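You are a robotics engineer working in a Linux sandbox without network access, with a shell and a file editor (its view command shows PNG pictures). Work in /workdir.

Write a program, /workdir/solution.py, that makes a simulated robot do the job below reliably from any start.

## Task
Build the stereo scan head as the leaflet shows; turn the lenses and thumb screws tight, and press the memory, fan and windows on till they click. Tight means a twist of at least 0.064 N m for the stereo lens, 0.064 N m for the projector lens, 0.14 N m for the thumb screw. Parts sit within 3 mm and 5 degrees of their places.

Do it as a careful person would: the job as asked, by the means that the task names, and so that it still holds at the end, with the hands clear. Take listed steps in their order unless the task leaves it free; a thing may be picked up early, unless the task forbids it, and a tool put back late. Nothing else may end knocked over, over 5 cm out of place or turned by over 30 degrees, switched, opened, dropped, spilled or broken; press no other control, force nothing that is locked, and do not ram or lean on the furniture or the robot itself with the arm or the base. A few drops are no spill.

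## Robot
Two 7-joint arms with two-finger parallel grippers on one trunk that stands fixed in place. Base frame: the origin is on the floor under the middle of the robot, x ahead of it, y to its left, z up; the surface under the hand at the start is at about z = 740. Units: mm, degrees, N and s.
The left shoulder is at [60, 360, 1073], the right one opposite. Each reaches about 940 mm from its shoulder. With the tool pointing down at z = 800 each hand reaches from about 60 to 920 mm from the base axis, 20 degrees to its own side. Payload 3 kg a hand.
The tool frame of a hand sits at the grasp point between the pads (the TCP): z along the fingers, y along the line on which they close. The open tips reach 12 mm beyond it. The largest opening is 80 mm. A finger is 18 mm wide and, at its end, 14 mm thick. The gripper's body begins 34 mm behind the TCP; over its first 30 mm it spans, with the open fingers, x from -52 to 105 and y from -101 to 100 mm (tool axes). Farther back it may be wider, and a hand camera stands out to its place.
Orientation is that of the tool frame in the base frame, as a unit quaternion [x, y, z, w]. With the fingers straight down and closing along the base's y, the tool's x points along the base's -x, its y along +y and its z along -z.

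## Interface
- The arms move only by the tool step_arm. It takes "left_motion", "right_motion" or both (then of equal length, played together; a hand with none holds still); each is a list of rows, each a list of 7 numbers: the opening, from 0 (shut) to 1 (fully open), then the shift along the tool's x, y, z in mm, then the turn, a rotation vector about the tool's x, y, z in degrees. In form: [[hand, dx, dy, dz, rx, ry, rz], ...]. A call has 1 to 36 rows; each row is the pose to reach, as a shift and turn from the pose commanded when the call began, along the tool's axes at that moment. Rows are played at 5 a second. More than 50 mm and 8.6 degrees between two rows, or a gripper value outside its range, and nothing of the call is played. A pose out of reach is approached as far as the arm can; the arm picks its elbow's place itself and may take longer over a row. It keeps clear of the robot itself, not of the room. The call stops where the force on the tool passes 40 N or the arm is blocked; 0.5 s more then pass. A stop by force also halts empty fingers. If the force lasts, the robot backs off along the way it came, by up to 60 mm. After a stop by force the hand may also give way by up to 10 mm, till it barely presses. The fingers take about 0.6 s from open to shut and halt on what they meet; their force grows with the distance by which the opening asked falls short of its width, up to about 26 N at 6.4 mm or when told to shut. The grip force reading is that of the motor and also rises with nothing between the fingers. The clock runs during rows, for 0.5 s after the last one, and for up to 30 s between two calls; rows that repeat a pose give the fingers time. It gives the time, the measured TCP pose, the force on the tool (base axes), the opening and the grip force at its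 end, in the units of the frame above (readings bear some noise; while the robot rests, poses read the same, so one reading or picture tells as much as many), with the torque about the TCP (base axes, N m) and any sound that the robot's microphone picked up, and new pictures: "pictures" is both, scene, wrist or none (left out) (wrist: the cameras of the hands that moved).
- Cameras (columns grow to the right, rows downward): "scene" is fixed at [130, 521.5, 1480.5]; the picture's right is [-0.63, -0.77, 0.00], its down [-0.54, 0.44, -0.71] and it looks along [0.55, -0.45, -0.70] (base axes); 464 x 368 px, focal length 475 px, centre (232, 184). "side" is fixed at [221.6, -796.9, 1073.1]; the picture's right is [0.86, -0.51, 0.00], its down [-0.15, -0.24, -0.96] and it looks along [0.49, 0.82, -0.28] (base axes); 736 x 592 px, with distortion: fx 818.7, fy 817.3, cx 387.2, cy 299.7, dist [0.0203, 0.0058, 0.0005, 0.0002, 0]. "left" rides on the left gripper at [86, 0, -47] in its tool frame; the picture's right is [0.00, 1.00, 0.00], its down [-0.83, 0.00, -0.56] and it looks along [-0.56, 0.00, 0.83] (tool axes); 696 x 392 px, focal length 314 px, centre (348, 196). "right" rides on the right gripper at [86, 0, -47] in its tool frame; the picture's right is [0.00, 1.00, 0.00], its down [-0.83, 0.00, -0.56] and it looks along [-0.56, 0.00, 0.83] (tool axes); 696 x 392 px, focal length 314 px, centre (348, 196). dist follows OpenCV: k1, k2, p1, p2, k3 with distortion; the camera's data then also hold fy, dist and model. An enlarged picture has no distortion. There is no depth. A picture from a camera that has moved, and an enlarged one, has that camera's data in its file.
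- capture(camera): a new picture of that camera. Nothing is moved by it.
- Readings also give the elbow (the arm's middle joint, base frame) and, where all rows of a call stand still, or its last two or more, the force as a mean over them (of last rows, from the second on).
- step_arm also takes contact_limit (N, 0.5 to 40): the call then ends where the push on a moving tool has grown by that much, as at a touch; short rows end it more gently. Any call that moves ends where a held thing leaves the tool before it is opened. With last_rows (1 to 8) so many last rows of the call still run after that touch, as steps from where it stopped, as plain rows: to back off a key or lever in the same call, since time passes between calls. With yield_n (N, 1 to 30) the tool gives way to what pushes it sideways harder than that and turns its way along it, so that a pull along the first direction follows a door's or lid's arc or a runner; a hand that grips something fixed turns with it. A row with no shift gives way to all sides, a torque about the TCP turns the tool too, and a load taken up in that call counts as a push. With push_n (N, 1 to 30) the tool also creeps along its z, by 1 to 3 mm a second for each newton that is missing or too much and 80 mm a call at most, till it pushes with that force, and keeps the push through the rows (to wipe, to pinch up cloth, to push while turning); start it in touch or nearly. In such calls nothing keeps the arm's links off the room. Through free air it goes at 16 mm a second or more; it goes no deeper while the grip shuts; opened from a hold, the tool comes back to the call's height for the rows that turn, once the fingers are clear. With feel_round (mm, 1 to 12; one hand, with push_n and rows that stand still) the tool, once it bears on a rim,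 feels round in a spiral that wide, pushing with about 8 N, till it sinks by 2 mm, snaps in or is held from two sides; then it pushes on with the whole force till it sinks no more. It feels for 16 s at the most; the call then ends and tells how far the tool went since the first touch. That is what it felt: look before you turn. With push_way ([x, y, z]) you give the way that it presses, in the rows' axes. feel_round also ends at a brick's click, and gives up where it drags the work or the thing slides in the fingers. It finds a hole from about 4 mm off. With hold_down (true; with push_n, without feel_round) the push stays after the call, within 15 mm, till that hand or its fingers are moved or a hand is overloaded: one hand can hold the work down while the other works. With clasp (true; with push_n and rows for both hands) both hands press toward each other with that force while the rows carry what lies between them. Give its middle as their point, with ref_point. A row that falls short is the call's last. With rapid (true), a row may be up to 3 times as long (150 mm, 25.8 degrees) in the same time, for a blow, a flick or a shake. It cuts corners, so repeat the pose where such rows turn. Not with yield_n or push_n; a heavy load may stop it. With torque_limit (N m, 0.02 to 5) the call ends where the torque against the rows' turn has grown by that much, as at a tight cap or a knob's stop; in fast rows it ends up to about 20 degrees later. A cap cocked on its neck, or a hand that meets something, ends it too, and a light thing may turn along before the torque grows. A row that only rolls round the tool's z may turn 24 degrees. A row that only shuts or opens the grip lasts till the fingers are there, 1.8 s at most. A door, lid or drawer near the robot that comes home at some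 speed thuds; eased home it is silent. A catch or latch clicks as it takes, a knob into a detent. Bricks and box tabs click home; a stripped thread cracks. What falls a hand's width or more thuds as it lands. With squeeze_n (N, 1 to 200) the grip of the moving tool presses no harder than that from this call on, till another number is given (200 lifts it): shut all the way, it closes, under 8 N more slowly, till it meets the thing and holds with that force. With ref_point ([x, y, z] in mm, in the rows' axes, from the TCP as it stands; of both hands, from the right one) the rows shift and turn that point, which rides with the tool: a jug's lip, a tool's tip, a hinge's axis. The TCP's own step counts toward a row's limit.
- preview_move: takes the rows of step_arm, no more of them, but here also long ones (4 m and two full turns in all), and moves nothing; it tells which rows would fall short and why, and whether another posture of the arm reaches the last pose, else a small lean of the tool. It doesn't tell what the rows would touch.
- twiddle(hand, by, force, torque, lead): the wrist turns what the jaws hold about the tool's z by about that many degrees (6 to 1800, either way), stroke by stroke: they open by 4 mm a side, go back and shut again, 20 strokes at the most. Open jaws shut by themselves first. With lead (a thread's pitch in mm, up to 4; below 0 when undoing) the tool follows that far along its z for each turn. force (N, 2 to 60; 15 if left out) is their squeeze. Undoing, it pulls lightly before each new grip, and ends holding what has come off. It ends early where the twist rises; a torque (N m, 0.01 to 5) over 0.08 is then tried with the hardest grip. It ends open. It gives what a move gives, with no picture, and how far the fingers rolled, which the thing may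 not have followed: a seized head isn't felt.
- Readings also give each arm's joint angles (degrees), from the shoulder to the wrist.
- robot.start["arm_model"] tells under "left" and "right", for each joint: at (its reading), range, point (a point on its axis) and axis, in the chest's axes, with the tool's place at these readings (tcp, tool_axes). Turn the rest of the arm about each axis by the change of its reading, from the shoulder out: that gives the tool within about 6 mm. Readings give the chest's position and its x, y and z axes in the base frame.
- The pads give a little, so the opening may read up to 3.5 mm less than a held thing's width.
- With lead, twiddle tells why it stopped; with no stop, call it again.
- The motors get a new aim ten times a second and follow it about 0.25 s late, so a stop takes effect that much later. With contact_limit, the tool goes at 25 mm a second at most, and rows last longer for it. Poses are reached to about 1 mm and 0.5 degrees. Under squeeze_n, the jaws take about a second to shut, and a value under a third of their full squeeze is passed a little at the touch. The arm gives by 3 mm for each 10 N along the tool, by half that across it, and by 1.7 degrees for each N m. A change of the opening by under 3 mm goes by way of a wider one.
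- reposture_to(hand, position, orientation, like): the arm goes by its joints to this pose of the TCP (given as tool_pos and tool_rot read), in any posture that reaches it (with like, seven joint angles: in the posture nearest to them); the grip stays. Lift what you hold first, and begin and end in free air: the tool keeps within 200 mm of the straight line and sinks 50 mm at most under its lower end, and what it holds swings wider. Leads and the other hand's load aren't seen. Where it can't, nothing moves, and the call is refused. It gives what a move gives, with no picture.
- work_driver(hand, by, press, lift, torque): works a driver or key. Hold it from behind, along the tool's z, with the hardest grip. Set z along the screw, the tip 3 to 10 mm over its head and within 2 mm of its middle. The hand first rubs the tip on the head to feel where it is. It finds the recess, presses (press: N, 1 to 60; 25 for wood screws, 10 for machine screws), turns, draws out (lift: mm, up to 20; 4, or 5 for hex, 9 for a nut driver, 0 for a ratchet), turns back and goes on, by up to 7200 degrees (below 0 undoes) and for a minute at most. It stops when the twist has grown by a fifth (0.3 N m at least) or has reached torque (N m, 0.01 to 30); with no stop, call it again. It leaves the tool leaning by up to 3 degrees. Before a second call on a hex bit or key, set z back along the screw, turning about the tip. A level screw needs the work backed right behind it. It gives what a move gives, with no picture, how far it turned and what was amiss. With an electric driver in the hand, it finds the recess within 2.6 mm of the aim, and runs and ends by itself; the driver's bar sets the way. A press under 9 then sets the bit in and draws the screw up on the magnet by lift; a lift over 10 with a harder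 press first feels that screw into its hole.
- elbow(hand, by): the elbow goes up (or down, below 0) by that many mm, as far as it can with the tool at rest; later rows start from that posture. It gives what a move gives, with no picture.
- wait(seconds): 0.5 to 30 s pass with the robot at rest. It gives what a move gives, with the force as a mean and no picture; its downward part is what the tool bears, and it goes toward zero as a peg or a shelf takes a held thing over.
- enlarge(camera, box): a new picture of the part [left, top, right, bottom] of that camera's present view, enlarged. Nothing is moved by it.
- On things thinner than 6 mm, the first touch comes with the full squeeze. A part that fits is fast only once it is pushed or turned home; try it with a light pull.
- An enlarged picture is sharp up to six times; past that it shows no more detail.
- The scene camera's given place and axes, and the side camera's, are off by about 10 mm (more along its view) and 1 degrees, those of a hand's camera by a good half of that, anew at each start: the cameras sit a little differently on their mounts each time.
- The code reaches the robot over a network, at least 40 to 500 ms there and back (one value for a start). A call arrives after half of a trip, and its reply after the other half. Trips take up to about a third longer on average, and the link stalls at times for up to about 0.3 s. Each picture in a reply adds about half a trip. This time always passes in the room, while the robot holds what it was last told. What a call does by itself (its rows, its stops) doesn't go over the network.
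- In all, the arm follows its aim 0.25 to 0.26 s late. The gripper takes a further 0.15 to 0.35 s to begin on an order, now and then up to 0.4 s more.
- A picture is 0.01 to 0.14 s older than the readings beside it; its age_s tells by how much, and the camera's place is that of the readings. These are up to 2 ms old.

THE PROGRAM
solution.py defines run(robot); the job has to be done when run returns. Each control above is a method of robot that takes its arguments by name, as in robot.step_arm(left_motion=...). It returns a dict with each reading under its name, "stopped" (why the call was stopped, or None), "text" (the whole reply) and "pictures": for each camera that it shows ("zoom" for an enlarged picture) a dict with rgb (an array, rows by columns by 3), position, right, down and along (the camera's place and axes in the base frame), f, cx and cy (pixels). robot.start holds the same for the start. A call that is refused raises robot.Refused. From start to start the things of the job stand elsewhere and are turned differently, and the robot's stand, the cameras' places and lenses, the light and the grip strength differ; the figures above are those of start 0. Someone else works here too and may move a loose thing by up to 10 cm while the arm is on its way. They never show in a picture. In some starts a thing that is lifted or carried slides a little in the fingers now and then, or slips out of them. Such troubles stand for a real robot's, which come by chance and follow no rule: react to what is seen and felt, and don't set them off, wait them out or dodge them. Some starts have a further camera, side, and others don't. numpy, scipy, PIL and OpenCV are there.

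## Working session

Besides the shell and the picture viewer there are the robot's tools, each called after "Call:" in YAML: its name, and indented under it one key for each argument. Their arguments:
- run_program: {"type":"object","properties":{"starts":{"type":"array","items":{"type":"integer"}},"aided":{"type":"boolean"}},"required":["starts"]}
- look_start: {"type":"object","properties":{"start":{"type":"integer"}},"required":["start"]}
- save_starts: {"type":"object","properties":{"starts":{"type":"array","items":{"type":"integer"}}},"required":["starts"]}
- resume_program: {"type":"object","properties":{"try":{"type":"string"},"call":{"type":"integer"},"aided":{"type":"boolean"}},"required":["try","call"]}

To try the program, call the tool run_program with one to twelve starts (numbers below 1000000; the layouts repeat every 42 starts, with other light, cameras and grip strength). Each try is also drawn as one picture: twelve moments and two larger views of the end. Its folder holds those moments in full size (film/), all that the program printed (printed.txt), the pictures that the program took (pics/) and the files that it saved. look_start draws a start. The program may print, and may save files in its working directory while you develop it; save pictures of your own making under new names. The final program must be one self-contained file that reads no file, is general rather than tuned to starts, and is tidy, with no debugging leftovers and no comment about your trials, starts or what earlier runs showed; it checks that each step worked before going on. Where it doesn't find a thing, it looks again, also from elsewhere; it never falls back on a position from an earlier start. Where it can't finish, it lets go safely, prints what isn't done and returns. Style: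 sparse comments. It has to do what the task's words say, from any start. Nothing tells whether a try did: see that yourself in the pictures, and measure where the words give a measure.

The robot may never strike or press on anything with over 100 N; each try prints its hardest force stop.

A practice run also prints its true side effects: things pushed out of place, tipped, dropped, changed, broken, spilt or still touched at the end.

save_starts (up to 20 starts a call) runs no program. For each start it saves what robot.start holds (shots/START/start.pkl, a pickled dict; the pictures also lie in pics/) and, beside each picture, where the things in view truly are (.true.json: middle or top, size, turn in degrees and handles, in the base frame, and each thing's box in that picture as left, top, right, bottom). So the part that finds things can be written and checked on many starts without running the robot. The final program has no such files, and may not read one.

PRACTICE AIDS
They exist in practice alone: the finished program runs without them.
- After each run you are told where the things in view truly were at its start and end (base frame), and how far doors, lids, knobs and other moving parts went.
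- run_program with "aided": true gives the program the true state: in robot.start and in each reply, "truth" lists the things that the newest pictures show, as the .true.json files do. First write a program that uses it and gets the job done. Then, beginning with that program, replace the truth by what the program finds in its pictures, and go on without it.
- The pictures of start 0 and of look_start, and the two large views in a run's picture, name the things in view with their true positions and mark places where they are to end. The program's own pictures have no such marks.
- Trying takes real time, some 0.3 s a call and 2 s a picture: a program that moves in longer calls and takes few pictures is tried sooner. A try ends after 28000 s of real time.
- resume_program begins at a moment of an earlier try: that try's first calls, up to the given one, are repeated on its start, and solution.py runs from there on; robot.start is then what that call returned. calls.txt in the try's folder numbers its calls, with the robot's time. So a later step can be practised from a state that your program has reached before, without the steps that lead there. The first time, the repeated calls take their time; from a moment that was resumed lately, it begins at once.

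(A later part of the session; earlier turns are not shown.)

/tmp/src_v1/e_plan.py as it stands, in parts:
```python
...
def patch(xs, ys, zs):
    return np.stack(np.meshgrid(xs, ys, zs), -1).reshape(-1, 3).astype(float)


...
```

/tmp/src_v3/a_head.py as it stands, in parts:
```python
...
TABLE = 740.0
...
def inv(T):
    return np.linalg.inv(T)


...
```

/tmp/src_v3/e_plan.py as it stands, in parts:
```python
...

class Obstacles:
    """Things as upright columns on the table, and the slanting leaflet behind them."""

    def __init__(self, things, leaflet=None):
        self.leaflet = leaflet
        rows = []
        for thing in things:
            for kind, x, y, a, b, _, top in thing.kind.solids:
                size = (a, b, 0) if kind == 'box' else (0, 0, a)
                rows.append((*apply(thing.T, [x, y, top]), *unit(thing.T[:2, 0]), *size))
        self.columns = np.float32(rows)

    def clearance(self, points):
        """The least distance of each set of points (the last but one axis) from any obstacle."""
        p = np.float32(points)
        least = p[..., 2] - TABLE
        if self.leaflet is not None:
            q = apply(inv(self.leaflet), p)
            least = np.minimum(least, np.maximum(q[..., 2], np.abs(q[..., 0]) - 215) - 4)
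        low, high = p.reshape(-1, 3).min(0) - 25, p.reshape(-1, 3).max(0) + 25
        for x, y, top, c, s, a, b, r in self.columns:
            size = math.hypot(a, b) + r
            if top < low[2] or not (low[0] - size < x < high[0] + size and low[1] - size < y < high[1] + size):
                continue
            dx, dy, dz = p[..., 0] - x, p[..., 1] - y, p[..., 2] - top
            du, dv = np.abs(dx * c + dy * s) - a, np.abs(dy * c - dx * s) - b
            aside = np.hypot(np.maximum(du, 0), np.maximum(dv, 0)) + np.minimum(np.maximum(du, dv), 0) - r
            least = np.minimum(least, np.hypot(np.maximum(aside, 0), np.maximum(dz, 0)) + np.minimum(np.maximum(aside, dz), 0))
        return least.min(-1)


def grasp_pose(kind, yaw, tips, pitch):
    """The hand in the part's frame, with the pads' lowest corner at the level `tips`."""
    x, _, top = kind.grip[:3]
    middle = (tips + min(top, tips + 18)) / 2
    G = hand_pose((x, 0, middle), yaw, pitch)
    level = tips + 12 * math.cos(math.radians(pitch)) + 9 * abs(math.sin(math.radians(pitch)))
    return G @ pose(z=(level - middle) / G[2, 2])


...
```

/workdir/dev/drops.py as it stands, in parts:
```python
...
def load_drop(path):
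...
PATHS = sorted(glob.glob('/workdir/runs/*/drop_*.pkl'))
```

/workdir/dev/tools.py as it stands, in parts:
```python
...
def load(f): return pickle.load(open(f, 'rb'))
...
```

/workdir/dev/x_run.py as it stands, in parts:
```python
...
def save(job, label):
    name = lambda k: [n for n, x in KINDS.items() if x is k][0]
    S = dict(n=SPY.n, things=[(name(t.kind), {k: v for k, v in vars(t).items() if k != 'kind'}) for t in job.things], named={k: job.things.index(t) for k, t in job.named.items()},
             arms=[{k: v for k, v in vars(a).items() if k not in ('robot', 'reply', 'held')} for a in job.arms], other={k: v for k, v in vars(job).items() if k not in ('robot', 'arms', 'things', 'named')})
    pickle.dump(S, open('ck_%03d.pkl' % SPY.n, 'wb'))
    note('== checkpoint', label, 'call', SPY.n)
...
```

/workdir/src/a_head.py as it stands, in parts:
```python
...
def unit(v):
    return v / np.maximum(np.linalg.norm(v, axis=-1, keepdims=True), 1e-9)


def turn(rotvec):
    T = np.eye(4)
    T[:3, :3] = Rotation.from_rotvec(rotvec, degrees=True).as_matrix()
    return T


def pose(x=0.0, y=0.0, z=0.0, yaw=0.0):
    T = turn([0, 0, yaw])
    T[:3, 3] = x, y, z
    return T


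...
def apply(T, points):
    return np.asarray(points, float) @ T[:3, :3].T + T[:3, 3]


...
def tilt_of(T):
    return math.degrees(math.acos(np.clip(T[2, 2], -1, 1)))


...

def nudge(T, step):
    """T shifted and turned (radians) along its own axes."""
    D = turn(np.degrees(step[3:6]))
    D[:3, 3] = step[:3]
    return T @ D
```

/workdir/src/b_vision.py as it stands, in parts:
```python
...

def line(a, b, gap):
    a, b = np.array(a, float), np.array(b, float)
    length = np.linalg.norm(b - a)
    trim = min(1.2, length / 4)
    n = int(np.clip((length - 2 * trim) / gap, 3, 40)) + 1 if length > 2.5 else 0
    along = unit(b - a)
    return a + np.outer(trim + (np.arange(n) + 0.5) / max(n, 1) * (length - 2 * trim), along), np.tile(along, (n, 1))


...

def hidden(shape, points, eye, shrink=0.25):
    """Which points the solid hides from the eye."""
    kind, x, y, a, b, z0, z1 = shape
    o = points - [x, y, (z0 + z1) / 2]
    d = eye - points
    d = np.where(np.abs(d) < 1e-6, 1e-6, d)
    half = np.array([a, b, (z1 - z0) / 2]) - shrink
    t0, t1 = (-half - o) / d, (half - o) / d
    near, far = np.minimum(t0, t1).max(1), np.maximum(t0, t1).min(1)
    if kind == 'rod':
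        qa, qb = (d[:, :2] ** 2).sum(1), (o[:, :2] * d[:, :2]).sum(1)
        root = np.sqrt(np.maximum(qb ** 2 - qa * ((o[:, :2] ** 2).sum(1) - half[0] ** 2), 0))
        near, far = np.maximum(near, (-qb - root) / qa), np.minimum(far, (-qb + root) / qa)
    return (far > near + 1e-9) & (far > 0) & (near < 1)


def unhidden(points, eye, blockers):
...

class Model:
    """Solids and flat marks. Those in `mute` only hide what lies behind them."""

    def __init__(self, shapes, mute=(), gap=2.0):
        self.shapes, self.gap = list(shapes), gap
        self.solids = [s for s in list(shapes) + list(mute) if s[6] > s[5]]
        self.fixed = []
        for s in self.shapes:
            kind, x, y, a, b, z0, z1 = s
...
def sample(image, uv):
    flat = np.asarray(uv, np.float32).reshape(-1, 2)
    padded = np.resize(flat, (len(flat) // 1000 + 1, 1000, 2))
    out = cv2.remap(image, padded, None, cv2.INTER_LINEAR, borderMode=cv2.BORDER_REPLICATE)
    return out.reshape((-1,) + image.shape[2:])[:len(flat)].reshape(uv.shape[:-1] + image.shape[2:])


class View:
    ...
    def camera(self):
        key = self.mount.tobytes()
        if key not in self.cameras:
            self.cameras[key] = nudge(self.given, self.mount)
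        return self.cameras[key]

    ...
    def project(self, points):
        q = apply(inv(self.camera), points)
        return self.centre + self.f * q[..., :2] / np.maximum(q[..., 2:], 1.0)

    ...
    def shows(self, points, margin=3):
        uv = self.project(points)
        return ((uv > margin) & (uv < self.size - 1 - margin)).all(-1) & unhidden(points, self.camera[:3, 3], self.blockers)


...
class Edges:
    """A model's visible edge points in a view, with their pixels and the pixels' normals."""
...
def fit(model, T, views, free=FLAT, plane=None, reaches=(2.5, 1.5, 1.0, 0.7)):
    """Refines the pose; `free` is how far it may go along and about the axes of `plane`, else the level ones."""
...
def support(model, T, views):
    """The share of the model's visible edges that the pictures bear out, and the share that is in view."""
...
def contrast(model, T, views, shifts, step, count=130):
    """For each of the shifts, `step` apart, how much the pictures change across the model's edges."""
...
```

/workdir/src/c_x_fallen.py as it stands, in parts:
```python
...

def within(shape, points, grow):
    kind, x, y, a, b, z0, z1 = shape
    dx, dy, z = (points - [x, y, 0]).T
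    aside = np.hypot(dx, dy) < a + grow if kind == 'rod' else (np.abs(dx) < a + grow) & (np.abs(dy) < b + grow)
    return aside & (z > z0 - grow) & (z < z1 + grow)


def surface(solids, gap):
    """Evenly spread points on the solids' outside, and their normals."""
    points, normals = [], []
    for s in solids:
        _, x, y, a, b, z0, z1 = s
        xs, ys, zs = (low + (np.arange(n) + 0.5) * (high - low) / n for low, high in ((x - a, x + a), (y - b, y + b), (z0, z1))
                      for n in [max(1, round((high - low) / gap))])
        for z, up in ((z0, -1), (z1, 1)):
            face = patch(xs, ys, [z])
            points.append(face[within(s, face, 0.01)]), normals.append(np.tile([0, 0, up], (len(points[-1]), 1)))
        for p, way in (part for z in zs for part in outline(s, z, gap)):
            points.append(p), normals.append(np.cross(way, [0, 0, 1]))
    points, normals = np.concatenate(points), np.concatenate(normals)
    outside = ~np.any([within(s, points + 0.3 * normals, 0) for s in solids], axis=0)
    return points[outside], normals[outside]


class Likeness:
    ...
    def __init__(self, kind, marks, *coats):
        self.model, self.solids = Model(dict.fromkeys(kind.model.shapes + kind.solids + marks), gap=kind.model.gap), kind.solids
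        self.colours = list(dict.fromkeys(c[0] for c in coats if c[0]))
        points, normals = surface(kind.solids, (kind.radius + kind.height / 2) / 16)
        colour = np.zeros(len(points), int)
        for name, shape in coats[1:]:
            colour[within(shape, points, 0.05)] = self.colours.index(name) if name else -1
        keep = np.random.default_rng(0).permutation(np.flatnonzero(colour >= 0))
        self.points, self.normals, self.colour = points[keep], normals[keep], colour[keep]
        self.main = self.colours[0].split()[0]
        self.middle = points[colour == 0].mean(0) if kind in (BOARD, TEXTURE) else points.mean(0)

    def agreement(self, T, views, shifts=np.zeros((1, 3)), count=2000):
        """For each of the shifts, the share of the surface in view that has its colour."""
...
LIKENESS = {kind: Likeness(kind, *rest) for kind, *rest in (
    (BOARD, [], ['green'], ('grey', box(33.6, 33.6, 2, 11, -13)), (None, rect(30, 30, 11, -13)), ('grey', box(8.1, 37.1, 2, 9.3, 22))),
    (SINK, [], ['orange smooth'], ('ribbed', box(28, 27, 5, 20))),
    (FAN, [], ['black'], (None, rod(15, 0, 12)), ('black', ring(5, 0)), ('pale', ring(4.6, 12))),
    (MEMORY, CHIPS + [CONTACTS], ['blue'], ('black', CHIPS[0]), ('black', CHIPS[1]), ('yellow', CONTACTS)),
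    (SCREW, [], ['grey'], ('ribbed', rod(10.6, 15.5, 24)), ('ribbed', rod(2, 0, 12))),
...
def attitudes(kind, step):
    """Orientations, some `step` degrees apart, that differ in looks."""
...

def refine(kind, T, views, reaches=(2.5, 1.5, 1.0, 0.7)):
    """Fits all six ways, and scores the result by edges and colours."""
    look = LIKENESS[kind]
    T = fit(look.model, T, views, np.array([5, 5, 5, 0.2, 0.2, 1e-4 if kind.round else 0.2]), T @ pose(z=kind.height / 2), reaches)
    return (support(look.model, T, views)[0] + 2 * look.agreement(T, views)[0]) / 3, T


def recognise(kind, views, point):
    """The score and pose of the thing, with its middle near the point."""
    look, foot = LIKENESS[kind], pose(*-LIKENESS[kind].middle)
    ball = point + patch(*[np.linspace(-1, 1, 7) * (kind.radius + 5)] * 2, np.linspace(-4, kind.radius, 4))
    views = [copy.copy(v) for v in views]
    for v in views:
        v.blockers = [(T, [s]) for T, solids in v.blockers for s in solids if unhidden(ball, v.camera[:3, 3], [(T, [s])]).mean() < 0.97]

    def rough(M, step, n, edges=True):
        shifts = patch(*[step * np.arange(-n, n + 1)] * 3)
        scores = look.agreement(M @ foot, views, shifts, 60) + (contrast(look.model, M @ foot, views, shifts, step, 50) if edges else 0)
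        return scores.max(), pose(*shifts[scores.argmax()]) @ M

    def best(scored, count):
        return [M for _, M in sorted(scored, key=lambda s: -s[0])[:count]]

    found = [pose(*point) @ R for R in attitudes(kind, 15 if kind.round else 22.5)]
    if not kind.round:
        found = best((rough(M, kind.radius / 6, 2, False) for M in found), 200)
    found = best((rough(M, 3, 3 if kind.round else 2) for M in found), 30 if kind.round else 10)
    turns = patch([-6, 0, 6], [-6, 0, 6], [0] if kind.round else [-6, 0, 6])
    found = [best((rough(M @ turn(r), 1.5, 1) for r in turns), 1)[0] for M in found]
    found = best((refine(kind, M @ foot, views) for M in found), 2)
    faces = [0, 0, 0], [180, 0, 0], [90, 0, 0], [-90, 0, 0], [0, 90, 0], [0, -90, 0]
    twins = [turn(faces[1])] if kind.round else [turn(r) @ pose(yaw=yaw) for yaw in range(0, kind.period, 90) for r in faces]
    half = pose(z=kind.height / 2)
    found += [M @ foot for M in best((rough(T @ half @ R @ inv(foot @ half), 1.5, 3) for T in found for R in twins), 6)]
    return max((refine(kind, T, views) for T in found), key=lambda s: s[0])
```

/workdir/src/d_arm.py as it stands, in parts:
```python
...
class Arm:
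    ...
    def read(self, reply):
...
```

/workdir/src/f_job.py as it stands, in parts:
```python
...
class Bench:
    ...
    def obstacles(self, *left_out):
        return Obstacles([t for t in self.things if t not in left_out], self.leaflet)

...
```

```bash
cd /workdir && cat dev/drops.py dev/t_rec.py dev/t_places.py dev/e_data.py; ls /tmp/rec | head -5; ls runs/027_start0
```

```text
exec(open('/workdir/dev/offline.py').read())
def load_drop(path):
    D = pickle.load(open(path, 'rb')); D['path'] = path.split('/')[-2][:3] + '_' + path.split('start')[1].replace('/drop_', '_')[:-4]
    for k in ('wide', 'close'): D[k] = [View(*x) for x in D[k]]
    job = Job(types.SimpleNamespace(start=pickle.load(open('/workdir/shots/0/start.pkl', 'rb'))))
    for n, T in D['things']:
        if n.startswith('blob'):
            r, h = map(float, n.split('_')[1:3]); k = Kind('blob', [rod(r, 0, max(h, 1))], 0, ('any', 0, 0))
        else: k = KINDS[n]
        job.things.append(Thing(k, T))
    job.leaflet = D['leaflet']; job.named = {'chassis': job.things[0]}; D['job'] = job
    return D
PATHS = sorted(glob.glob('/workdir/runs/*/drop_*.pkl'))
import os; os.environ['OMP_NUM_THREADS']=os.environ['OPENBLAS_NUM_THREADS']='1'
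exec(open('/workdir/dev/drops.py').read())
import time, multiprocessing
cv2.setNumThreads(1)
def one(p):
    D = load_drop(p); kind = KINDS[D['kind']]; t = D['truth']
    t0 = time.time()
    job = D['job']
    wide = places(kind, D['wide'], job.things, job.leaflet, np.r_[D['last'][:2], TABLE + 15], 240, 6)
    d = [np.linalg.norm(q - t['centre']) for _, q in wide]
    q = wide[np.argmin(d)][1] if d and min(d) < 30 else np.array(t['centre'])
    fine = places(kind, D['close'], job.things, job.leaflet, q, 24, 2)
    q = fine[0][1] if fine else q
    extra = 'rank %s %s off %.0f' % (np.argmin(d) if d and min(d) < 30 else '-', ['%.2f' % w[0] for w in wide], np.linalg.norm(q - t['centre']))
    score, T = recognise(kind, D['close'], q)
    look = LIKENESS[kind]
    err = np.linalg.norm(apply(T, [0, 0, kind.height / 2]) - t['centre'])
    ok = abs(tilt_of(T) - t['tilt']) < 6 and err < 5
    ims = []
    for v in D['close']:
        a = draw(v, [(look.model, T)]); h, w = a.shape[:2]
        for q in np.linspace(0, 1, 20): cv2.circle(a, tuple(int(x) for x in v.project(apply(T, [0, 0, kind.height + 8 * q]))), 2, (0, 255, 255), -1)
        ims.append(cv2.resize(a[:, (w - h) // 2:(w + h) // 2], (260, 260), interpolation=cv2.INTER_AREA))
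    a = np.hstack(ims); cv2.putText(a, D['path'], (4, 14), 0, 0.5, (0, 0, 255), 1)
    cv2.imwrite('/tmp/rec/%s.png' % D['path'], a); pickle.dump(T, open('/tmp/rec/%s.pkl' % D['path'], 'wb'))
    return '%s %-10s %s score %.2f (%.2f %.2f) tilt %.0f/%d err %.1f %.0fs' % ('ok ' if ok else 'BAD', D['kind'], D['path'], score, support(look.model, T, D['close'])[0], look.agreement(T, D['close'])[0], tilt_of(T), t['tilt'], err, time.time() - t0) + ' ' + extra
os.makedirs('/tmp/rec', exist_ok=True)
todo = []
for p in PATHS:
    D = pickle.load(open(p, 'rb'))
    if D['close'] and D['truth'] and (len(sys.argv) < 2 or D['kind'] in sys.argv[1:]): todo.append((D['kind'], p))
with multiprocessing.Pool(2) as pool:
    for r in pool.imap(one, [p for _, p in sorted(todo)]): print(r, flush=True)
import os; os.environ['OMP_NUM_THREADS']=os.environ['OPENBLAS_NUM_THREADS']='1'
exec(open('/workdir/dev/drops.py').read())
import time, multiprocessing
cv2.setNumThreads(1)
def one(p):
    D = load_drop(p); kind = KINDS[D['kind']]; t = D['truth']; job = D['job']
    t0 = time.time()
    found = places(kind, D['wide'], job.things, job.leaflet, np.r_[D['last'][:2], TABLE + 15], 240, 6)
    s = '%-10s %s %.0fs ' % (D['kind'], D['path'], time.time() - t0)
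    if t:
        d = [np.linalg.norm(q - t['centre']) for _, q in found]
        s += 'rank %s seen %d ' % (np.argmin(d) if d and min(d) < 20 else '-', sum(v.shows(np.array([t['centre']]))[0] for v in D['wide'])) + ' '.join('%.2f(%.0f)' % (f[0], x) for f, x in zip(found, d))
        if D['close']:
            fine = places(kind, D['close'], job.things, job.leaflet, np.array(t['centre']) + [5, -5, 3], 20, 2)
            s += ' | fine ' + ' '.join('%.2f(%.1f)' % (f[0], np.linalg.norm(f[1] - t['centre'])) for f in fine)
    else: s += ' '.join('%.2f%s' % (f[0], f[1].astype(int)) for f in found)
    ims = []
    for v in D['wide']:
        a = v.rgb.astype(np.uint8)[:, :, ::-1].copy()
        for i, (_, q) in enumerate(found): cv2.putText(a, str(i), tuple(int(x) for x in v.project(q)), 0, 0.8, (255, 0, 255), 2)
        ims.append(np.vstack([a, np.repeat(np.uint8(np.clip(strangeness(kind, v, job.things, job.leaflet), 0, 1) * 255)[..., None], 3, 2)]))
    if ims: cv2.imwrite('/tmp/rec/w%s.png' % D['path'], np.hstack(ims))
    return s
todo = []
for p in PATHS:
    D = pickle.load(open(p, 'rb'))
    if (len(sys.argv) < 2 or D['kind'] in sys.argv[1:]) and not (D['truth'] and D['truth']['centre'][2] < 700): todo.append((D['kind'], p))
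with multiprocessing.Pool(2) as pool:
    for r in pool.imap(one, [p for _, p in sorted(todo)]): print(r, flush=True)
def experiment(job):
    import types
    R = SPY._r
    seed = int(abs(R.start['left_tool_pos'][0]) * 10)
    rng = np.random.default_rng(seed)
    name = lambda k: [n for n, x in KINDS.items() if x is k][0]
    def V(arm, lean, yaw, back=30, at=(560, 0, 930), gap=0):
        return pose(*at) @ turn([0, -back, 0]) @ turn([-arm.sign * lean, 0, 0]) @ pose(yaw=yaw) @ DOWN @ pose(z=-gap)
    order = [t for t in job.things if t.kind.grip and t.kind is not COVER]
    rng.shuffle(order)
    seen = set()
    order = [t for t in order if not (t.kind in seen and t.kind is not SCREW) and not seen.add(t.kind)]
    for k, thing in enumerate(order):
        kind = thing.kind
        try:
            for attempt in range(3):
                way = job.choose(thing, thing.T, thing.T)
                if not way.arm or job.approach(thing, way): break
            if not way.arm: continue
            arm = way.arm; other = job.arms[int(arm.sign > 0)]
            try:
                job.pick(thing, way)
                if k % 4 == seed % 4:
                    job.travel(arm, hand_pose((560, 100 * arm.sign, 930), 0))
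                    arm.move(V(arm, 70, -45 * arm.sign))
                    H = V(other, 70, -45 * other.sign)
                    H[:3, 3] = thing.middle
                    other.move(H @ pose(*-(CAMERA_AT + 150 * CAMERA_WAY)) @ pose(z=-60), H @ pose(*-(CAMERA_AT + 150 * CAMERA_WAY)))
                    v = other.look(thing.middle, kind.radius + 12)
                    cv2.imwrite('under_%s.png' % name(kind), v.picture['rgb'][:, :, ::-1])
                    other.move(H @ pose(z=-170)); job.park(other)
                    arm.move(hand_pose((560, 100 * arm.sign, 930), 0))
                spot = np.array([rng.uniform(560, 770), arm.sign * rng.uniform(-60, 330), 0])
                lean = unit(np.r_[rng.normal(size=2), 0]) * rng.choice([10, 45, 60, 60])
                obstacles = job.obstacles(thing)
                for z in range(800, 960, 10):
                    H = pose(*spot[:2], z) @ turn(lean) @ hand_pose((0, 0, 0), -45 * arm.sign)
                    if obstacles.clearance(np.array([apply(pose(0, dy) @ H, np.r_[hand_skin(80), apply(arm.hold, kind.skin)]) for dy in (-40, -20, 0, 20, 40)])).min() > 28: break
                job.travel(arm, pose(0, 40 * arm.sign) @ H)
                arm.held = None
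                arm.play([pose(0, arm.sign * dy) @ H for dy in (40, 30, 15, 0, -15, -30, -30)], 80)
            except Lost as e:
                note('LOST', e); arm.let_go(7)
            last = thing.middle; job.things.remove(thing)
            arm.move(raised(arm.aim, max(30, 900 - arm.aim[2, 3])))
            wide = job.look_round(np.r_[last[:2], TABLE + 15], 240)
            truth = R.capture(camera='left' if last[1] >= 0 else 'right').get('truth', [])
            truth = truth['things'] if isinstance(truth, dict) else truth
            mine = [t for t in truth if kind.name.split()[-1] in t['name'] and (kind.name in t['name'] or t['name'] in kind.name or 'window' in kind.name)
                    and not any(np.linalg.norm(o.middle - t['centre']) < 9 for o in job.things)]
            note('DROP', kind.name, last, mine, [t['name'] for t in truth] if not mine else '')
            close = []
            if mine:
                t = min(mine, key=lambda t: np.linalg.norm(t['centre'] - last))
                if t['centre'][2] > 730:
                    close = job.look_round(np.array(t['centre']) + rng.normal(size=3) * 3, 170, kind.radius + kind.height / 2 + 12)
            pickle.dump(dict(kind=name(kind), last=last, truth=t if mine else None, things=[(name(o.kind), o.T) for o in job.things], leaflet=job.leaflet,
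                             wide=[(v.picture, v.mount, v.blockers) for v in wide], close=[(v.picture, v.mount, v.blockers) for v in close]), open('drop_%02d.pkl' % k, 'wb'))
            if mine:
                r, h = max(t['size'][:2]) / 2, t['foot_top_z']
                blob = Kind('blob', [rod(min(r, 25), 0, h[1] - h[0])], 0, None)
                KINDS['blob_%.0f_%.0f' % (min(r, 25), h[1] - h[0]) + '_%d' % k] = blob
                job.things.append(Thing(blob, pose(*t['centre'][:2], h[0])))
        except Trouble as e:
            note('TROUBLE', kind.name, e)
            for a in job.arms:
                a.held = None; a.grip(80); job.park(a)
027_10_00.pkl
027_10_00.png
027_10_02.pkl
027_10_02.png
027_10_07.pklls: cannot access 'runs/027_start0': No such file or directory
```

```bash
cd /workdir && cp -r src /tmp/src_v4 && mkdir -p old && cp -r src old/src_v4 && python3 - <<'E'
import re
def sub(path, a, b):
    s = open(path).read(); assert s.count(a) == 1, (path, a, s.count(a)); open(path, 'w').write(s.replace(a, b))
sub('src/a_head.py', "def line(a, b, gap):" if False else "def nudge(T, step):", "def nudge(T, step):")
sub('src/b_vision.py', "XXXX" if False else "class Model:", "class Model:") if 'class Model:' in open('src/b_vision.py').read() else None
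E
grep -n "def unhidden" -r src; sed -n 1,5p src/b_vision.py; cat dev/offline.py; python3 dev/t_rec.py SCREW BOARD; python3 dev/mont.py $(python3 - <<'E'
import glob,pickle
print(' '.join('/tmp/rec/027_'+p.split('start')[1].replace('/drop_','_')[:-4]+'.png' for p in sorted(glob.glob('/workdir/runs/027*/drop_*.pkl')) for D in [pickle.load(open(p,'rb'))] if D['kind'] in('SCREW',) and D['close'] and D['truth']))
E
) -c 2 -s 1
```

```text
src/b_vision.py:54:def unhidden(points, eye, blockers):
# ---------------------------------------------------------------- edge models

def box(w, d, z0, z1, x=0.0, y=0.0):
    return 'box', x, y, w / 2, d / 2, z0, z1

import glob, json, pickle, types, sys
exec(''.join(open(f).read() for f in sorted(glob.glob('/workdir/src/*.py'))))
np.set_printoptions(precision=2, suppress=True, linewidth=200)
note = print
KINDS = {n: x for n, x in list(globals().items()) if isinstance(x, Kind)}
def load_job(path, start=0):
    S = pickle.load(open(path, 'rb'))
    job = Job(types.SimpleNamespace(start=pickle.load(open('/workdir/shots/%d/start.pkl' % start, 'rb'))))
    for n, d in S['things']:
        t = Thing(KINDS[n], d['T']); vars(t).update(d); job.things.append(t)
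    job.named = {k: job.things[i] for k, i in S['named'].items()}
    for a, d in zip(job.arms, S['arms']): vars(a).update(d)
    vars(job).update(S['other'])
    return job
def load_view(path):
    picture, mount, blockers, fits = pickle.load(open(path, 'rb'))
    v = View(picture, mount, blockers); v.fits = fits
    return v
def draw(v, items, scale=1):
    im = cv2.resize(v.rgb.astype(np.uint8)[:, :, ::-1], None, fx=scale, fy=scale, interpolation=cv2.INTER_CUBIC)
    for model, T in items:
        for p in Edges(model, T, v).uv:
            cv2.circle(im, tuple(int(x) for x in np.round(((p + 0.5) * scale - 0.5) * 16)), 14, (255, 0, 255), -1, cv2.LINE_AA, 4)
    return im
sys.path.insert(0, '/workdir/dev')
from mont import mont
ok  BOARD      027_10_09 score 0.85 (0.79 0.88) tilt 1/0 err 0.6 21s rank - ['0.11'] off 3
ok  BOARD      027_11_08 score 0.87 (0.84 0.89) tilt 11/10 err 0.7 22s rank 0 ['0.08'] off 17
ok  BOARD      027_12_06 score 0.91 (0.84 0.94) tilt 179/180 err 1.0 22s rank - ['0.07', '0.06'] off 3
BAD BOARD      027_13_13 score 0.74 (0.56 0.85) tilt 108/180 err 24.2 23s rank - ['0.20', '0.09'] off 25
ok  BOARD      027_15_05 score 0.83 (0.81 0.84) tilt 0/0 err 0.7 32s rank 0 ['0.05'] off 5
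ok  BOARD      027_16_12 score 0.81 (0.77 0.83) tilt 0/0 err 0.8 31s rank 0 ['0.09', '0.06'] off 19
ok  BOARD      027_17_11 score 0.85 (0.79 0.87) tilt 0/0 err 0.8 32s rank 1 ['0.10', '0.10'] off 4
ok  SCREW      027_10_00 score 0.82 (0.64 0.90) tilt 89/90 err 0.4 22s rank 0 ['0.56', '0.31', '0.26', '0.19'] off 3
BAD SCREW      027_11_01 score 0.78 (0.42 0.96) tilt 14/61 err 15.2 21s rank 0 ['0.59', '0.18', '0.18', '0.18'] off 5
ok  SCREW      027_13_06 score 0.83 (0.61 0.94) tilt 63/61 err 0.9 21s rank 0 ['0.39', '0.21', '0.21', '0.17'] off 3
BAD SCREW      027_14_14 score 0.81 (0.56 0.93) tilt 172/180 err 1.4 21s rank 1 ['0.41', '0.32', '0.32', '0.30'] off 3
BAD SCREW      027_16_06 score 0.86 (0.67 0.96) tilt 3/180 err 14.8 20s rank 0 ['0.41', '0.23', '0.22', '0.21'] off 2
```

View /tmp/m.png

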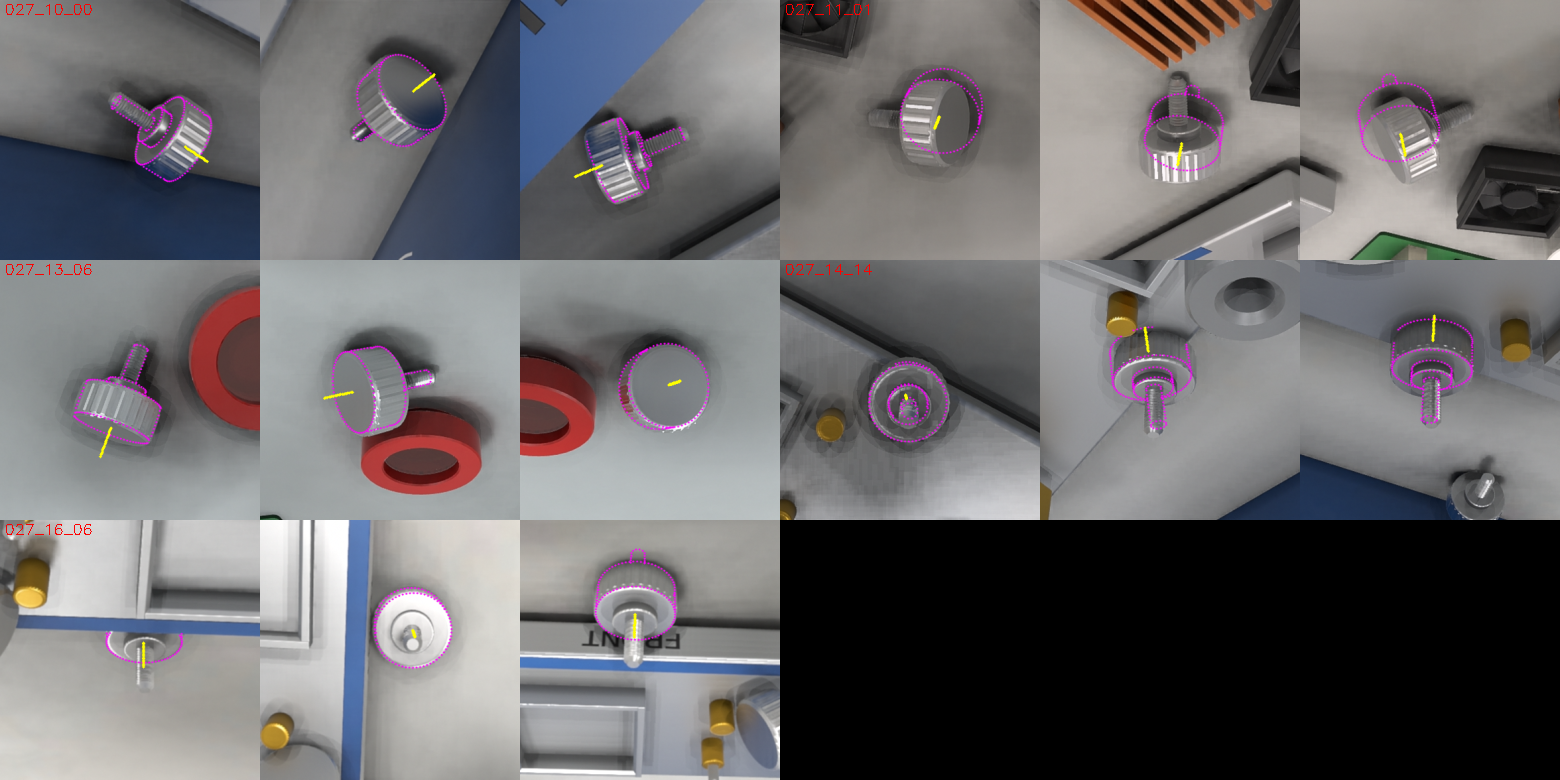

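```bash
cd /workdir && cat > dev/ed.py <<'E'
def sub(path, a, b, n=1):
    path = '/workdir/' + path
    s = open(path).read(); assert s.count(a) == n, (path, a[:80], s.count(a)); open(path, 'w').write(s.replace(a, b))
def cut(path, start, end, new=''):
    """Replaces from `start` up to (not including) `end`."""
    path = '/workdir/' + path
    s = open(path).read(); assert s.count(start) == 1, (path, start, s.count(start))
    i = s.index(start); j = s.index(end, i + 1) if end else len(s)
    open(path, 'w').write(s[:i] + new + s[j:])
E
python3 - <<'E'
exec(open('/workdir/dev/ed.py').read())
sub('src/b_vision.py', '''def hidden(shape, points''', '''def signed_distance(solids, points):
    def corner(p, q):
        return np.hypot(np.maximum(p, 0), np.maximum(q, 0)) + np.minimum(np.maximum(p, q), 0)
    least = np.inf
    for kind, x, y, a, b, z0, z1 in solids:
        dx, dy, dz = (np.abs(points[..., i] - middle) for i, middle in enumerate((x, y, (z0 + z1) / 2)))
        aside = np.hypot(dx, dy) - a if kind == 'rod' else corner(dx - a, dy - b)
        least = np.minimum(least, corner(aside, dz - (z1 - z0) / 2))
    return least


def hidden(shape, points''')
cut('src/c_x_fallen.py', 'def within(', 'def surface(')
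sub('src/c_x_fallen.py', "face[within(s, face, 0.01)]", "face[signed_distance([s], face) < 0.01]")
sub('src/c_x_fallen.py', "outside = ~np.any([within(s, points + 0.3 * normals, 0) for s in solids], axis=0)", "outside = signed_distance(solids, points + 0.3 * normals) >= 0")
sub('src/c_x_fallen.py', "colour[within(shape, points, 0.05)]", "colour[signed_distance([shape], points) < 0.05]")
cut('src/e_plan.py', 'class Obstacles:', 'def grasp_pose', '''class Obstacles:
    """Things, the table and the slanting leaflet. What stands upright counts as solid down to the table."""

    def __init__(self, things, leaflet=None):
        self.leaflet, self.bodies = leaflet, []
        for thing in things:
            solids, skin = thing.kind.solids, apply(thing.T, thing.kind.skin)
            if tilt_of(thing.T) < 5:
                solids = [(*s[:5], TABLE - 50 - thing.T[2, 3], s[6]) for s in solids]
            self.bodies.append((inv(thing.T), solids, skin.min(0) - [25, 25, np.inf], skin.max(0) + 25))

    def clearance(self, points):
        """The least distance of each set of points (the last but one axis) from any obstacle."""
        least = points[..., 2] - TABLE
        if self.leaflet is not None:
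            q = apply(inv(self.leaflet), points)
            least = np.minimum(least, np.maximum(q[..., 2], np.abs(q[..., 0]) - 215) - 4)
        flat, gaps = points.reshape(-1, 3), least.ravel()
        low, high = flat.min(0), flat.max(0)
        for frame, solids, start, end in self.bodies:
            if (low < end).all() and (high > start).all():
                near = np.flatnonzero(((flat > start) & (flat < end)).all(1))
                gaps[near] = np.minimum(gaps[near], signed_distance(solids, apply(frame, flat[near])))
        return gaps.reshape(least.shape).min(-1)


''')
cut('src/c_x_fallen.py', 'def refine(', None, '''def refine(kind, T, views, reaches=(2.5, 1.5, 1.0, 0.7)):
    """Fits all six ways, and scores the result by edges and colours."""
    look = LIKENESS[kind]
    T = fit(look.model, T, views, np.array([5, 5, 5, 0.2, 0.2, 1e-4 if kind.round else 0.2]), T @ pose(z=kind.height / 2), reaches)
    return (support(look.model, T, views)[0] + 2 * look.agreement(T, views)[0]) / 3, T


def recognise(kind, views, point, obstacles):
    """The score and pose of the thing, with its middle near the point."""
    look, foot = LIKENESS[kind], pose(*-LIKENESS[kind].middle)
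    ball = point + patch(*[np.linspace(-1, 1, 7) * (kind.radius + 5)] * 2, np.linspace(-4, kind.radius, 4))
    views = [copy.copy(v) for v in views]
    for v in views:
        v.blockers = [(T, [s]) for T, solids in v.blockers for s in solids if unhidden(ball, v.camera[:3, 3], [(T, [s])]).mean() < 0.97]

    def sunk(T, shifts):
        points = apply(T, kind.skin[::3]) + shifts[:, None]
        depth = np.maximum(TABLE - 2 - points[..., 2].min(1), -8 - obstacles.clearance(points))
        return np.clip(0.04 * depth, 0, 0.2)

    def rough(M, step, n, edges=True):
        T, shifts = M @ foot, patch(*[step * np.arange(-n, n + 1)] * 3)
        scores = look.agreement(T, views, shifts, 60) + (contrast(look.model, T, views, shifts, step, 50) - sunk(T, shifts) if edges else 0)
        return scores.max(), pose(*shifts[scores.argmax()]) @ M

    def exact(T):
        score, T = refine(kind, T, views)
        shown = sum(len(Edges(look.model, T, v).uv) for v in views)
        return score + 0.1 * math.log(shown + 1) - sunk(T, np.zeros((1, 3)))[0], T

    def best(scored, count):
        return [M for _, M in sorted(scored, key=lambda s: -s[0])[:count]]

    found = [pose(*point) @ R for R in attitudes(kind, 15 if kind.round else 22.5)]
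    for step in () if kind.round else (kind.radius / 3, kind.radius / 7):
        found = best((rough(M, step, 2, False) for M in found), max(200, len(found) // 3))
    found = best((rough(M, 3, 3 if kind.round else 2) for M in found[:300]), 40 if kind.round else 10)
    turns = patch([-6, 0, 6], [-6, 0, 6], [0] if kind.round else [-6, 0, 6])
    found = [best((rough(M @ turn(r), 1.5, 1) for r in turns), 1)[0] for M in found]
    found = best((exact(M @ foot) for M in found), 2)
    faces = [0, 0, 0], [180, 0, 0], [90, 0, 0], [-90, 0, 0], [0, 90, 0], [0, -90, 0]
    twins = [turn(faces[1])] if kind.round else [turn(r) @ pose(yaw=yaw) for yaw in range(0, kind.period, 90) for r in faces]
    half = pose(z=kind.height / 2)
    found += [M @ foot for M in best((rough(T @ half @ R @ inv(foot @ half), 1.5, 3) for T in found for R in twins), 6)]
    return refine(kind, best(map(exact, found), 1)[0], views, (1.0, 0.7))
''')
sub('dev/t_rec.py', "recognise(kind, D['close'], q)", "recognise(kind, D['close'], q, job.obstacles())")
E
python3 dev/t_rec.py SCREW BOARD CARTRIDGE; python3 dev/mont.py $(python3 - <<'E'
import glob,pickle
print(' '.join('/tmp/rec/027_'+p.split('start')[1].replace('/drop_','_')[:-4]+'.png' for p in sorted(glob.glob('/workdir/runs/027*/drop_*.pkl')) for D in [pickle.load(open(p,'rb'))] if D['kind'] in('CARTRIDGE',) and D['close'] and D['truth']))
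E
) -c 2 -s 1
```

```text
ok  BOARD      027_10_09 score 0.85 (0.79 0.88) tilt 1/0 err 0.6 34s rank - ['0.11'] off 3
ok  BOARD      027_11_08 score 0.87 (0.83 0.89) tilt 10/10 err 0.7 37s rank 0 ['0.08'] off 17
ok  BOARD      027_12_06 score 0.91 (0.85 0.94) tilt 179/180 err 1.0 36s rank - ['0.07', '0.06'] off 3
BAD BOARD      027_13_13 score 0.75 (0.51 0.87) tilt 108/180 err 28.3 41s rank - ['0.20', '0.09'] off 25
ok  BOARD      027_15_05 score 0.83 (0.81 0.84) tilt 0/0 err 0.7 37s rank 0 ['0.05'] off 5
ok  BOARD      027_16_12 score 0.81 (0.76 0.83) tilt 0/0 err 0.8 38s rank 0 ['0.09', '0.06'] off 19
ok  BOARD      027_17_11 score 0.84 (0.79 0.87) tilt 0/0 err 0.8 24s rank 1 ['0.10', '0.10'] off 4
BAD CARTRIDGE  027_10_11 score 0.91 (0.77 0.99) tilt 87/94 err 0.5 12s rank 0 ['0.34', '0.12', '0.11', '0.09'] off 2
ok  CARTRIDGE  027_11_10 score 0.92 (0.82 0.97) tilt 89/90 err 1.2 14s rank 0 ['0.40', '0.07', '0.06'] off 0
BAD CARTRIDGE  027_12_05 score 0.92 (0.81 0.97) tilt 180/0 err 0.8 13s rank 0 ['0.25', '0.05'] off 4
ok  CARTRIDGE  027_13_04 score 0.93 (0.82 0.99) tilt 90/90 err 0.6 11s rank 0 ['0.37', '0.05', '0.05'] off 2
ok  CARTRIDGE  027_14_08 score 0.93 (0.82 0.98) tilt 88/90 err 0.2 11s rank 0 ['0.38', '0.06', '0.05'] off 2
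ok  CARTRIDGE  027_15_01 score 0.89 (0.81 0.96) tilt 90/90 err 0.6 12s rank 0 ['0.36', '0.07', '0.04'] off 1
ok  CARTRIDGE  027_16_00 score 0.87 (0.75 0.98) tilt 90/90 err 0.5 11s rank 0 ['0.28', '0.05'] off 3
ok  CARTRIDGE  027_17_09 score 0.91 (0.77 0.97) tilt 90/90 err 0.4 10s rank 0 ['0.41'] off 1
ok  SCREW      027_10_00 score 0.82 (0.63 0.91) tilt 92/90 err 0.5 15s rank 0 ['0.56', '0.31', '0.26', '0.19'] off 3
ok  SCREW      027_11_01 score 0.83 (0.64 0.93) tilt 61/61 err 1.3 17s rank 0 ['0.59', '0.18', '0.18', '0.18'] off 5
ok  SCREW      027_13_06 score 0.83 (0.61 0.94) tilt 62/61 err 0.8 18s rank 0 ['0.39', '0.21', '0.21', '0.17'] off 3
ok  SCREW      027_14_14 score 0.82 (0.59 0.93) tilt 177/180 err 1.3 18s rank 1 ['0.41', '0.32', '0.32', '0.30'] off 3
ok  SCREW      027_16_06 score 0.85 (0.66 0.95) tilt 178/180 err 0.2 16s rank 0 ['0.41', '0.23', '0.22', '0.21'] off 2
```

View /tmp/m.png

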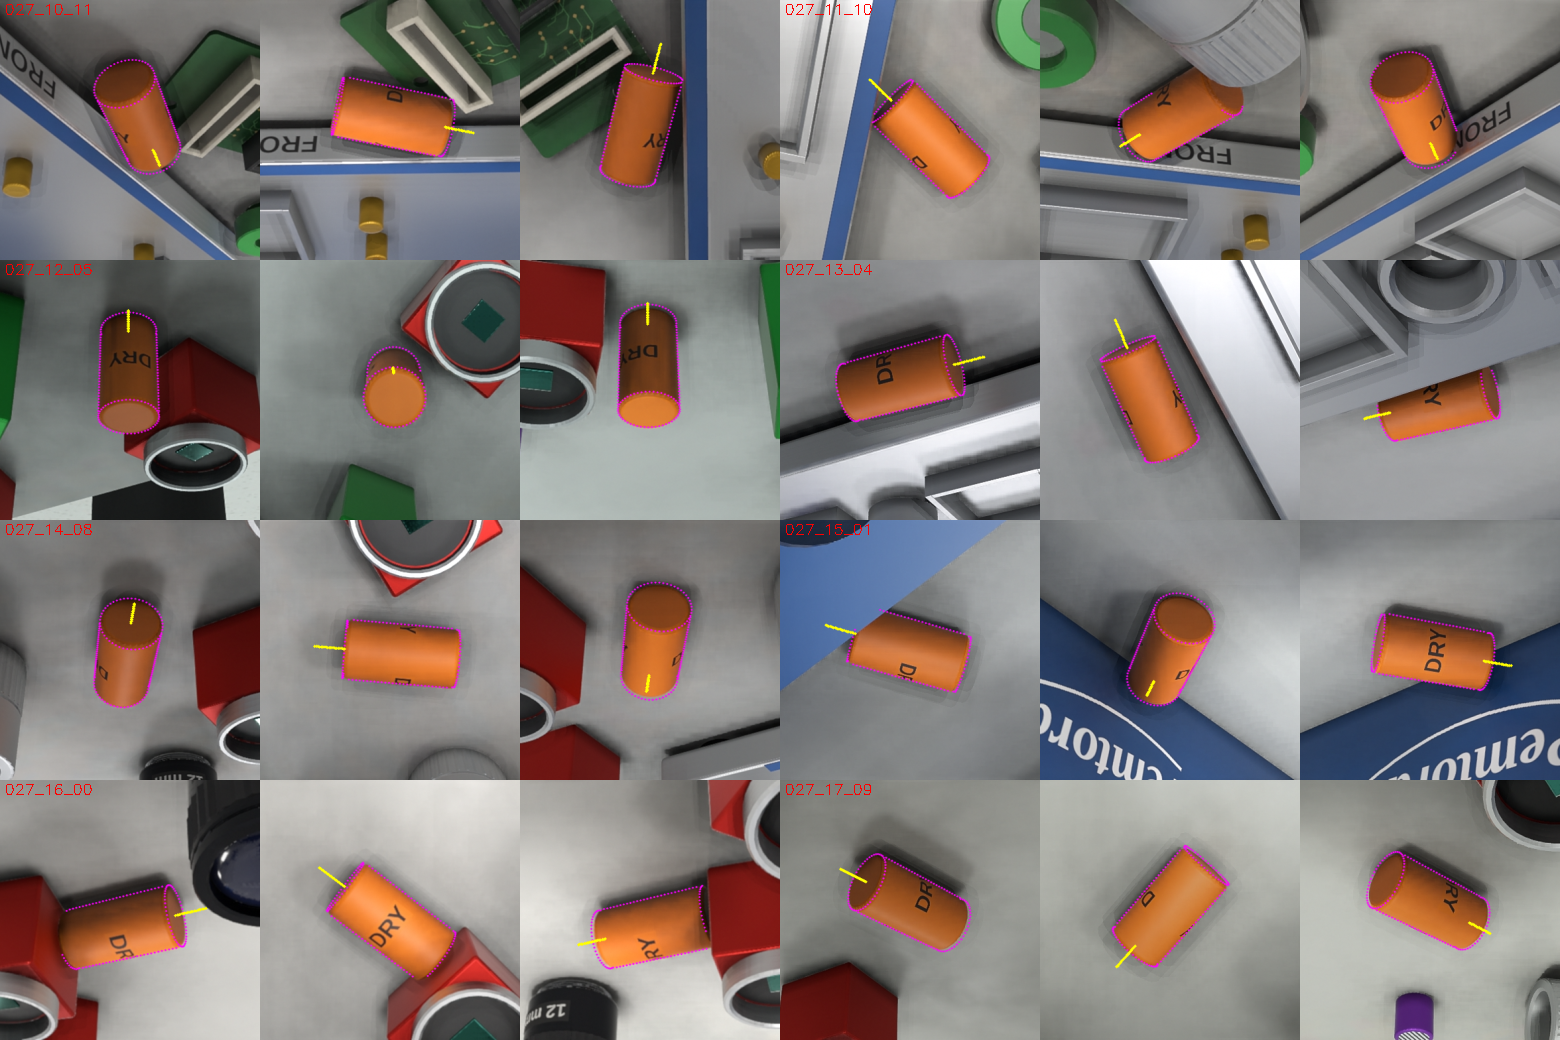

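```bash
cd /workdir && cat > /tmp/t.py <<'E'
exec(open('/workdir/dev/drops.py').read())
def lettering(T, views):
    angle, z = np.meshgrid(np.radians(np.arange(0, 360, 2)), np.arange(22, 7.9, -0.25))
    normals = np.stack([np.cos(angle), np.sin(angle), 0 * z], -1)
    points = apply(T, 8 * normals + z[..., None] * [0, 0, 1])
    ink, weight = 0, 1e-3
    for v in views:
        w = np.maximum((unit(v.camera[:3, 3] - points) * (normals @ T[:3, :3].T)).sum(-1) - 0.25, 0) * v.shows(points)
        red = sample(v.rgb[..., 0], v.project(points))
        ink, weight = ink + w * np.clip(0.9 - red / (np.median(red, axis=0) + 1), 0, 1), weight + w
    return ink / (weight + 0.1)
word = np.zeros((57, 90), np.uint8)
cv2.putText(word, 'DRY', (22, 32), cv2.FONT_HERSHEY_SIMPLEX, 0.8, 255, 2)
ims = [np.tile(word, 2)]
for p in PATHS:
    D = pickle.load(open(p, 'rb'))
    if D['kind'] == 'CARTRIDGE' and D['close']:
        D = load_drop(p); T = pickle.load(open('/tmp/rec/%s.pkl' % D['path'], 'rb'))
        a = lettering(T, D['close']); ims.append(np.uint8(np.clip(a * 500, 0, 255)))
        np.save('/tmp/ink_%s.npy' % D['path'], a)
im = np.vstack([np.hstack([np.pad(x, 1, constant_values=128) for x in ims[i:i+3]]) for i in range(0, 9, 3)])
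cv2.imwrite('/tmp/m.png', cv2.resize(im, None, fx=2.5, fy=2.5, interpolation=cv2.INTER_NEAREST))
print(cv2.__version__)
E
python3 /tmp/t.py
```

```text
Traceback (most recent call last):
  File "/tmp/t.py", line 19, in <module>
    a = lettering(T, D['close']); ims.append(np.uint8(np.clip(a * 500, 0, 255)))
  File "/tmp/t.py", line 8, in lettering
    w = np.maximum((unit(v.camera[:3, 3] - points) * (normals @ T[:3, :3].T)).sum(-1) - 0.25, 0) * v.shows(points)
                                                                                                   ~~~~~~~^^^^^^^^
  File "<string>", line 252, in shows
  File "<string>", line 152, in unhidden
ValueError: operands could not be broadcast together with shapes (57,180) (57,3) (57,180) 
```

View /tmp/m.png

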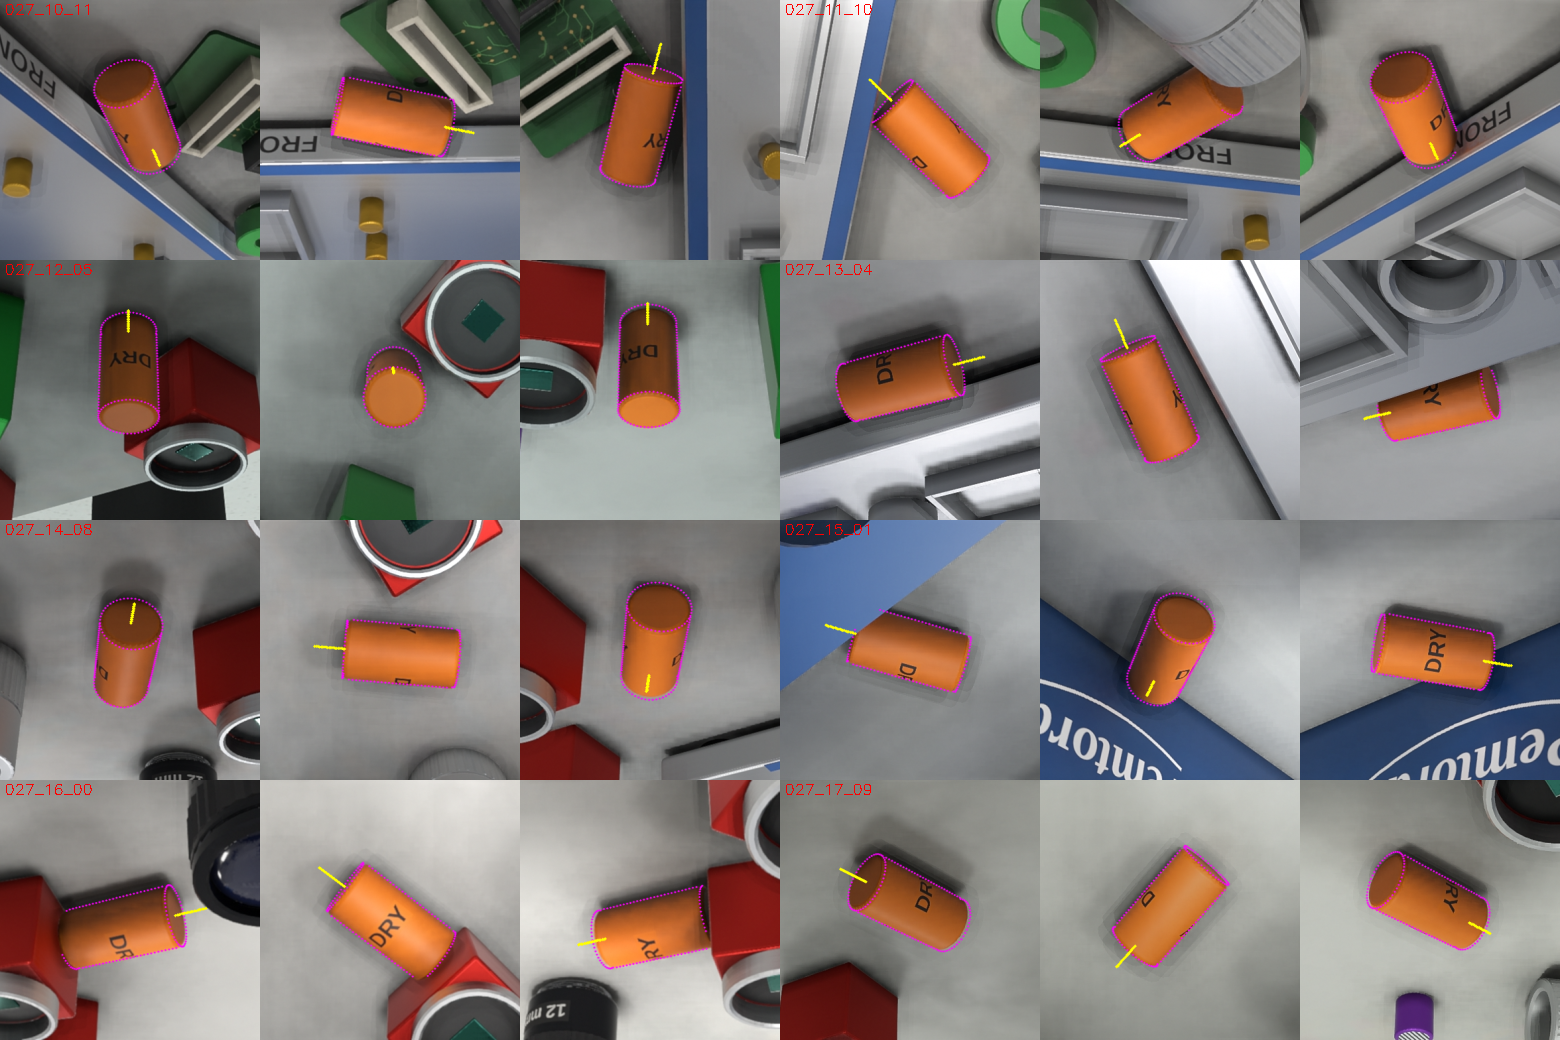

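```bash
cd /workdir && sed -i 's/np.minimum(t0, t1).max(1), np.maximum(t0, t1).min(1)/np.minimum(t0, t1).max(-1), np.maximum(t0, t1).min(-1)/; s/qa, qb = (d\[:, :2\] \*\* 2).sum(1), (o\[:, :2\] \* d\[:, :2\]).sum(1)/qa, qb = (d[..., :2] ** 2).sum(-1), (o[..., :2] * d[..., :2]).sum(-1)/; s/((o\[:, :2\] \*\* 2).sum(1) - half/((o[..., :2] ** 2).sum(-1) - half/' src/b_vision.py && python3 /tmp/t.py && cp /tmp/m.png /tmp/m1.png
```

```text
4.12.0
```

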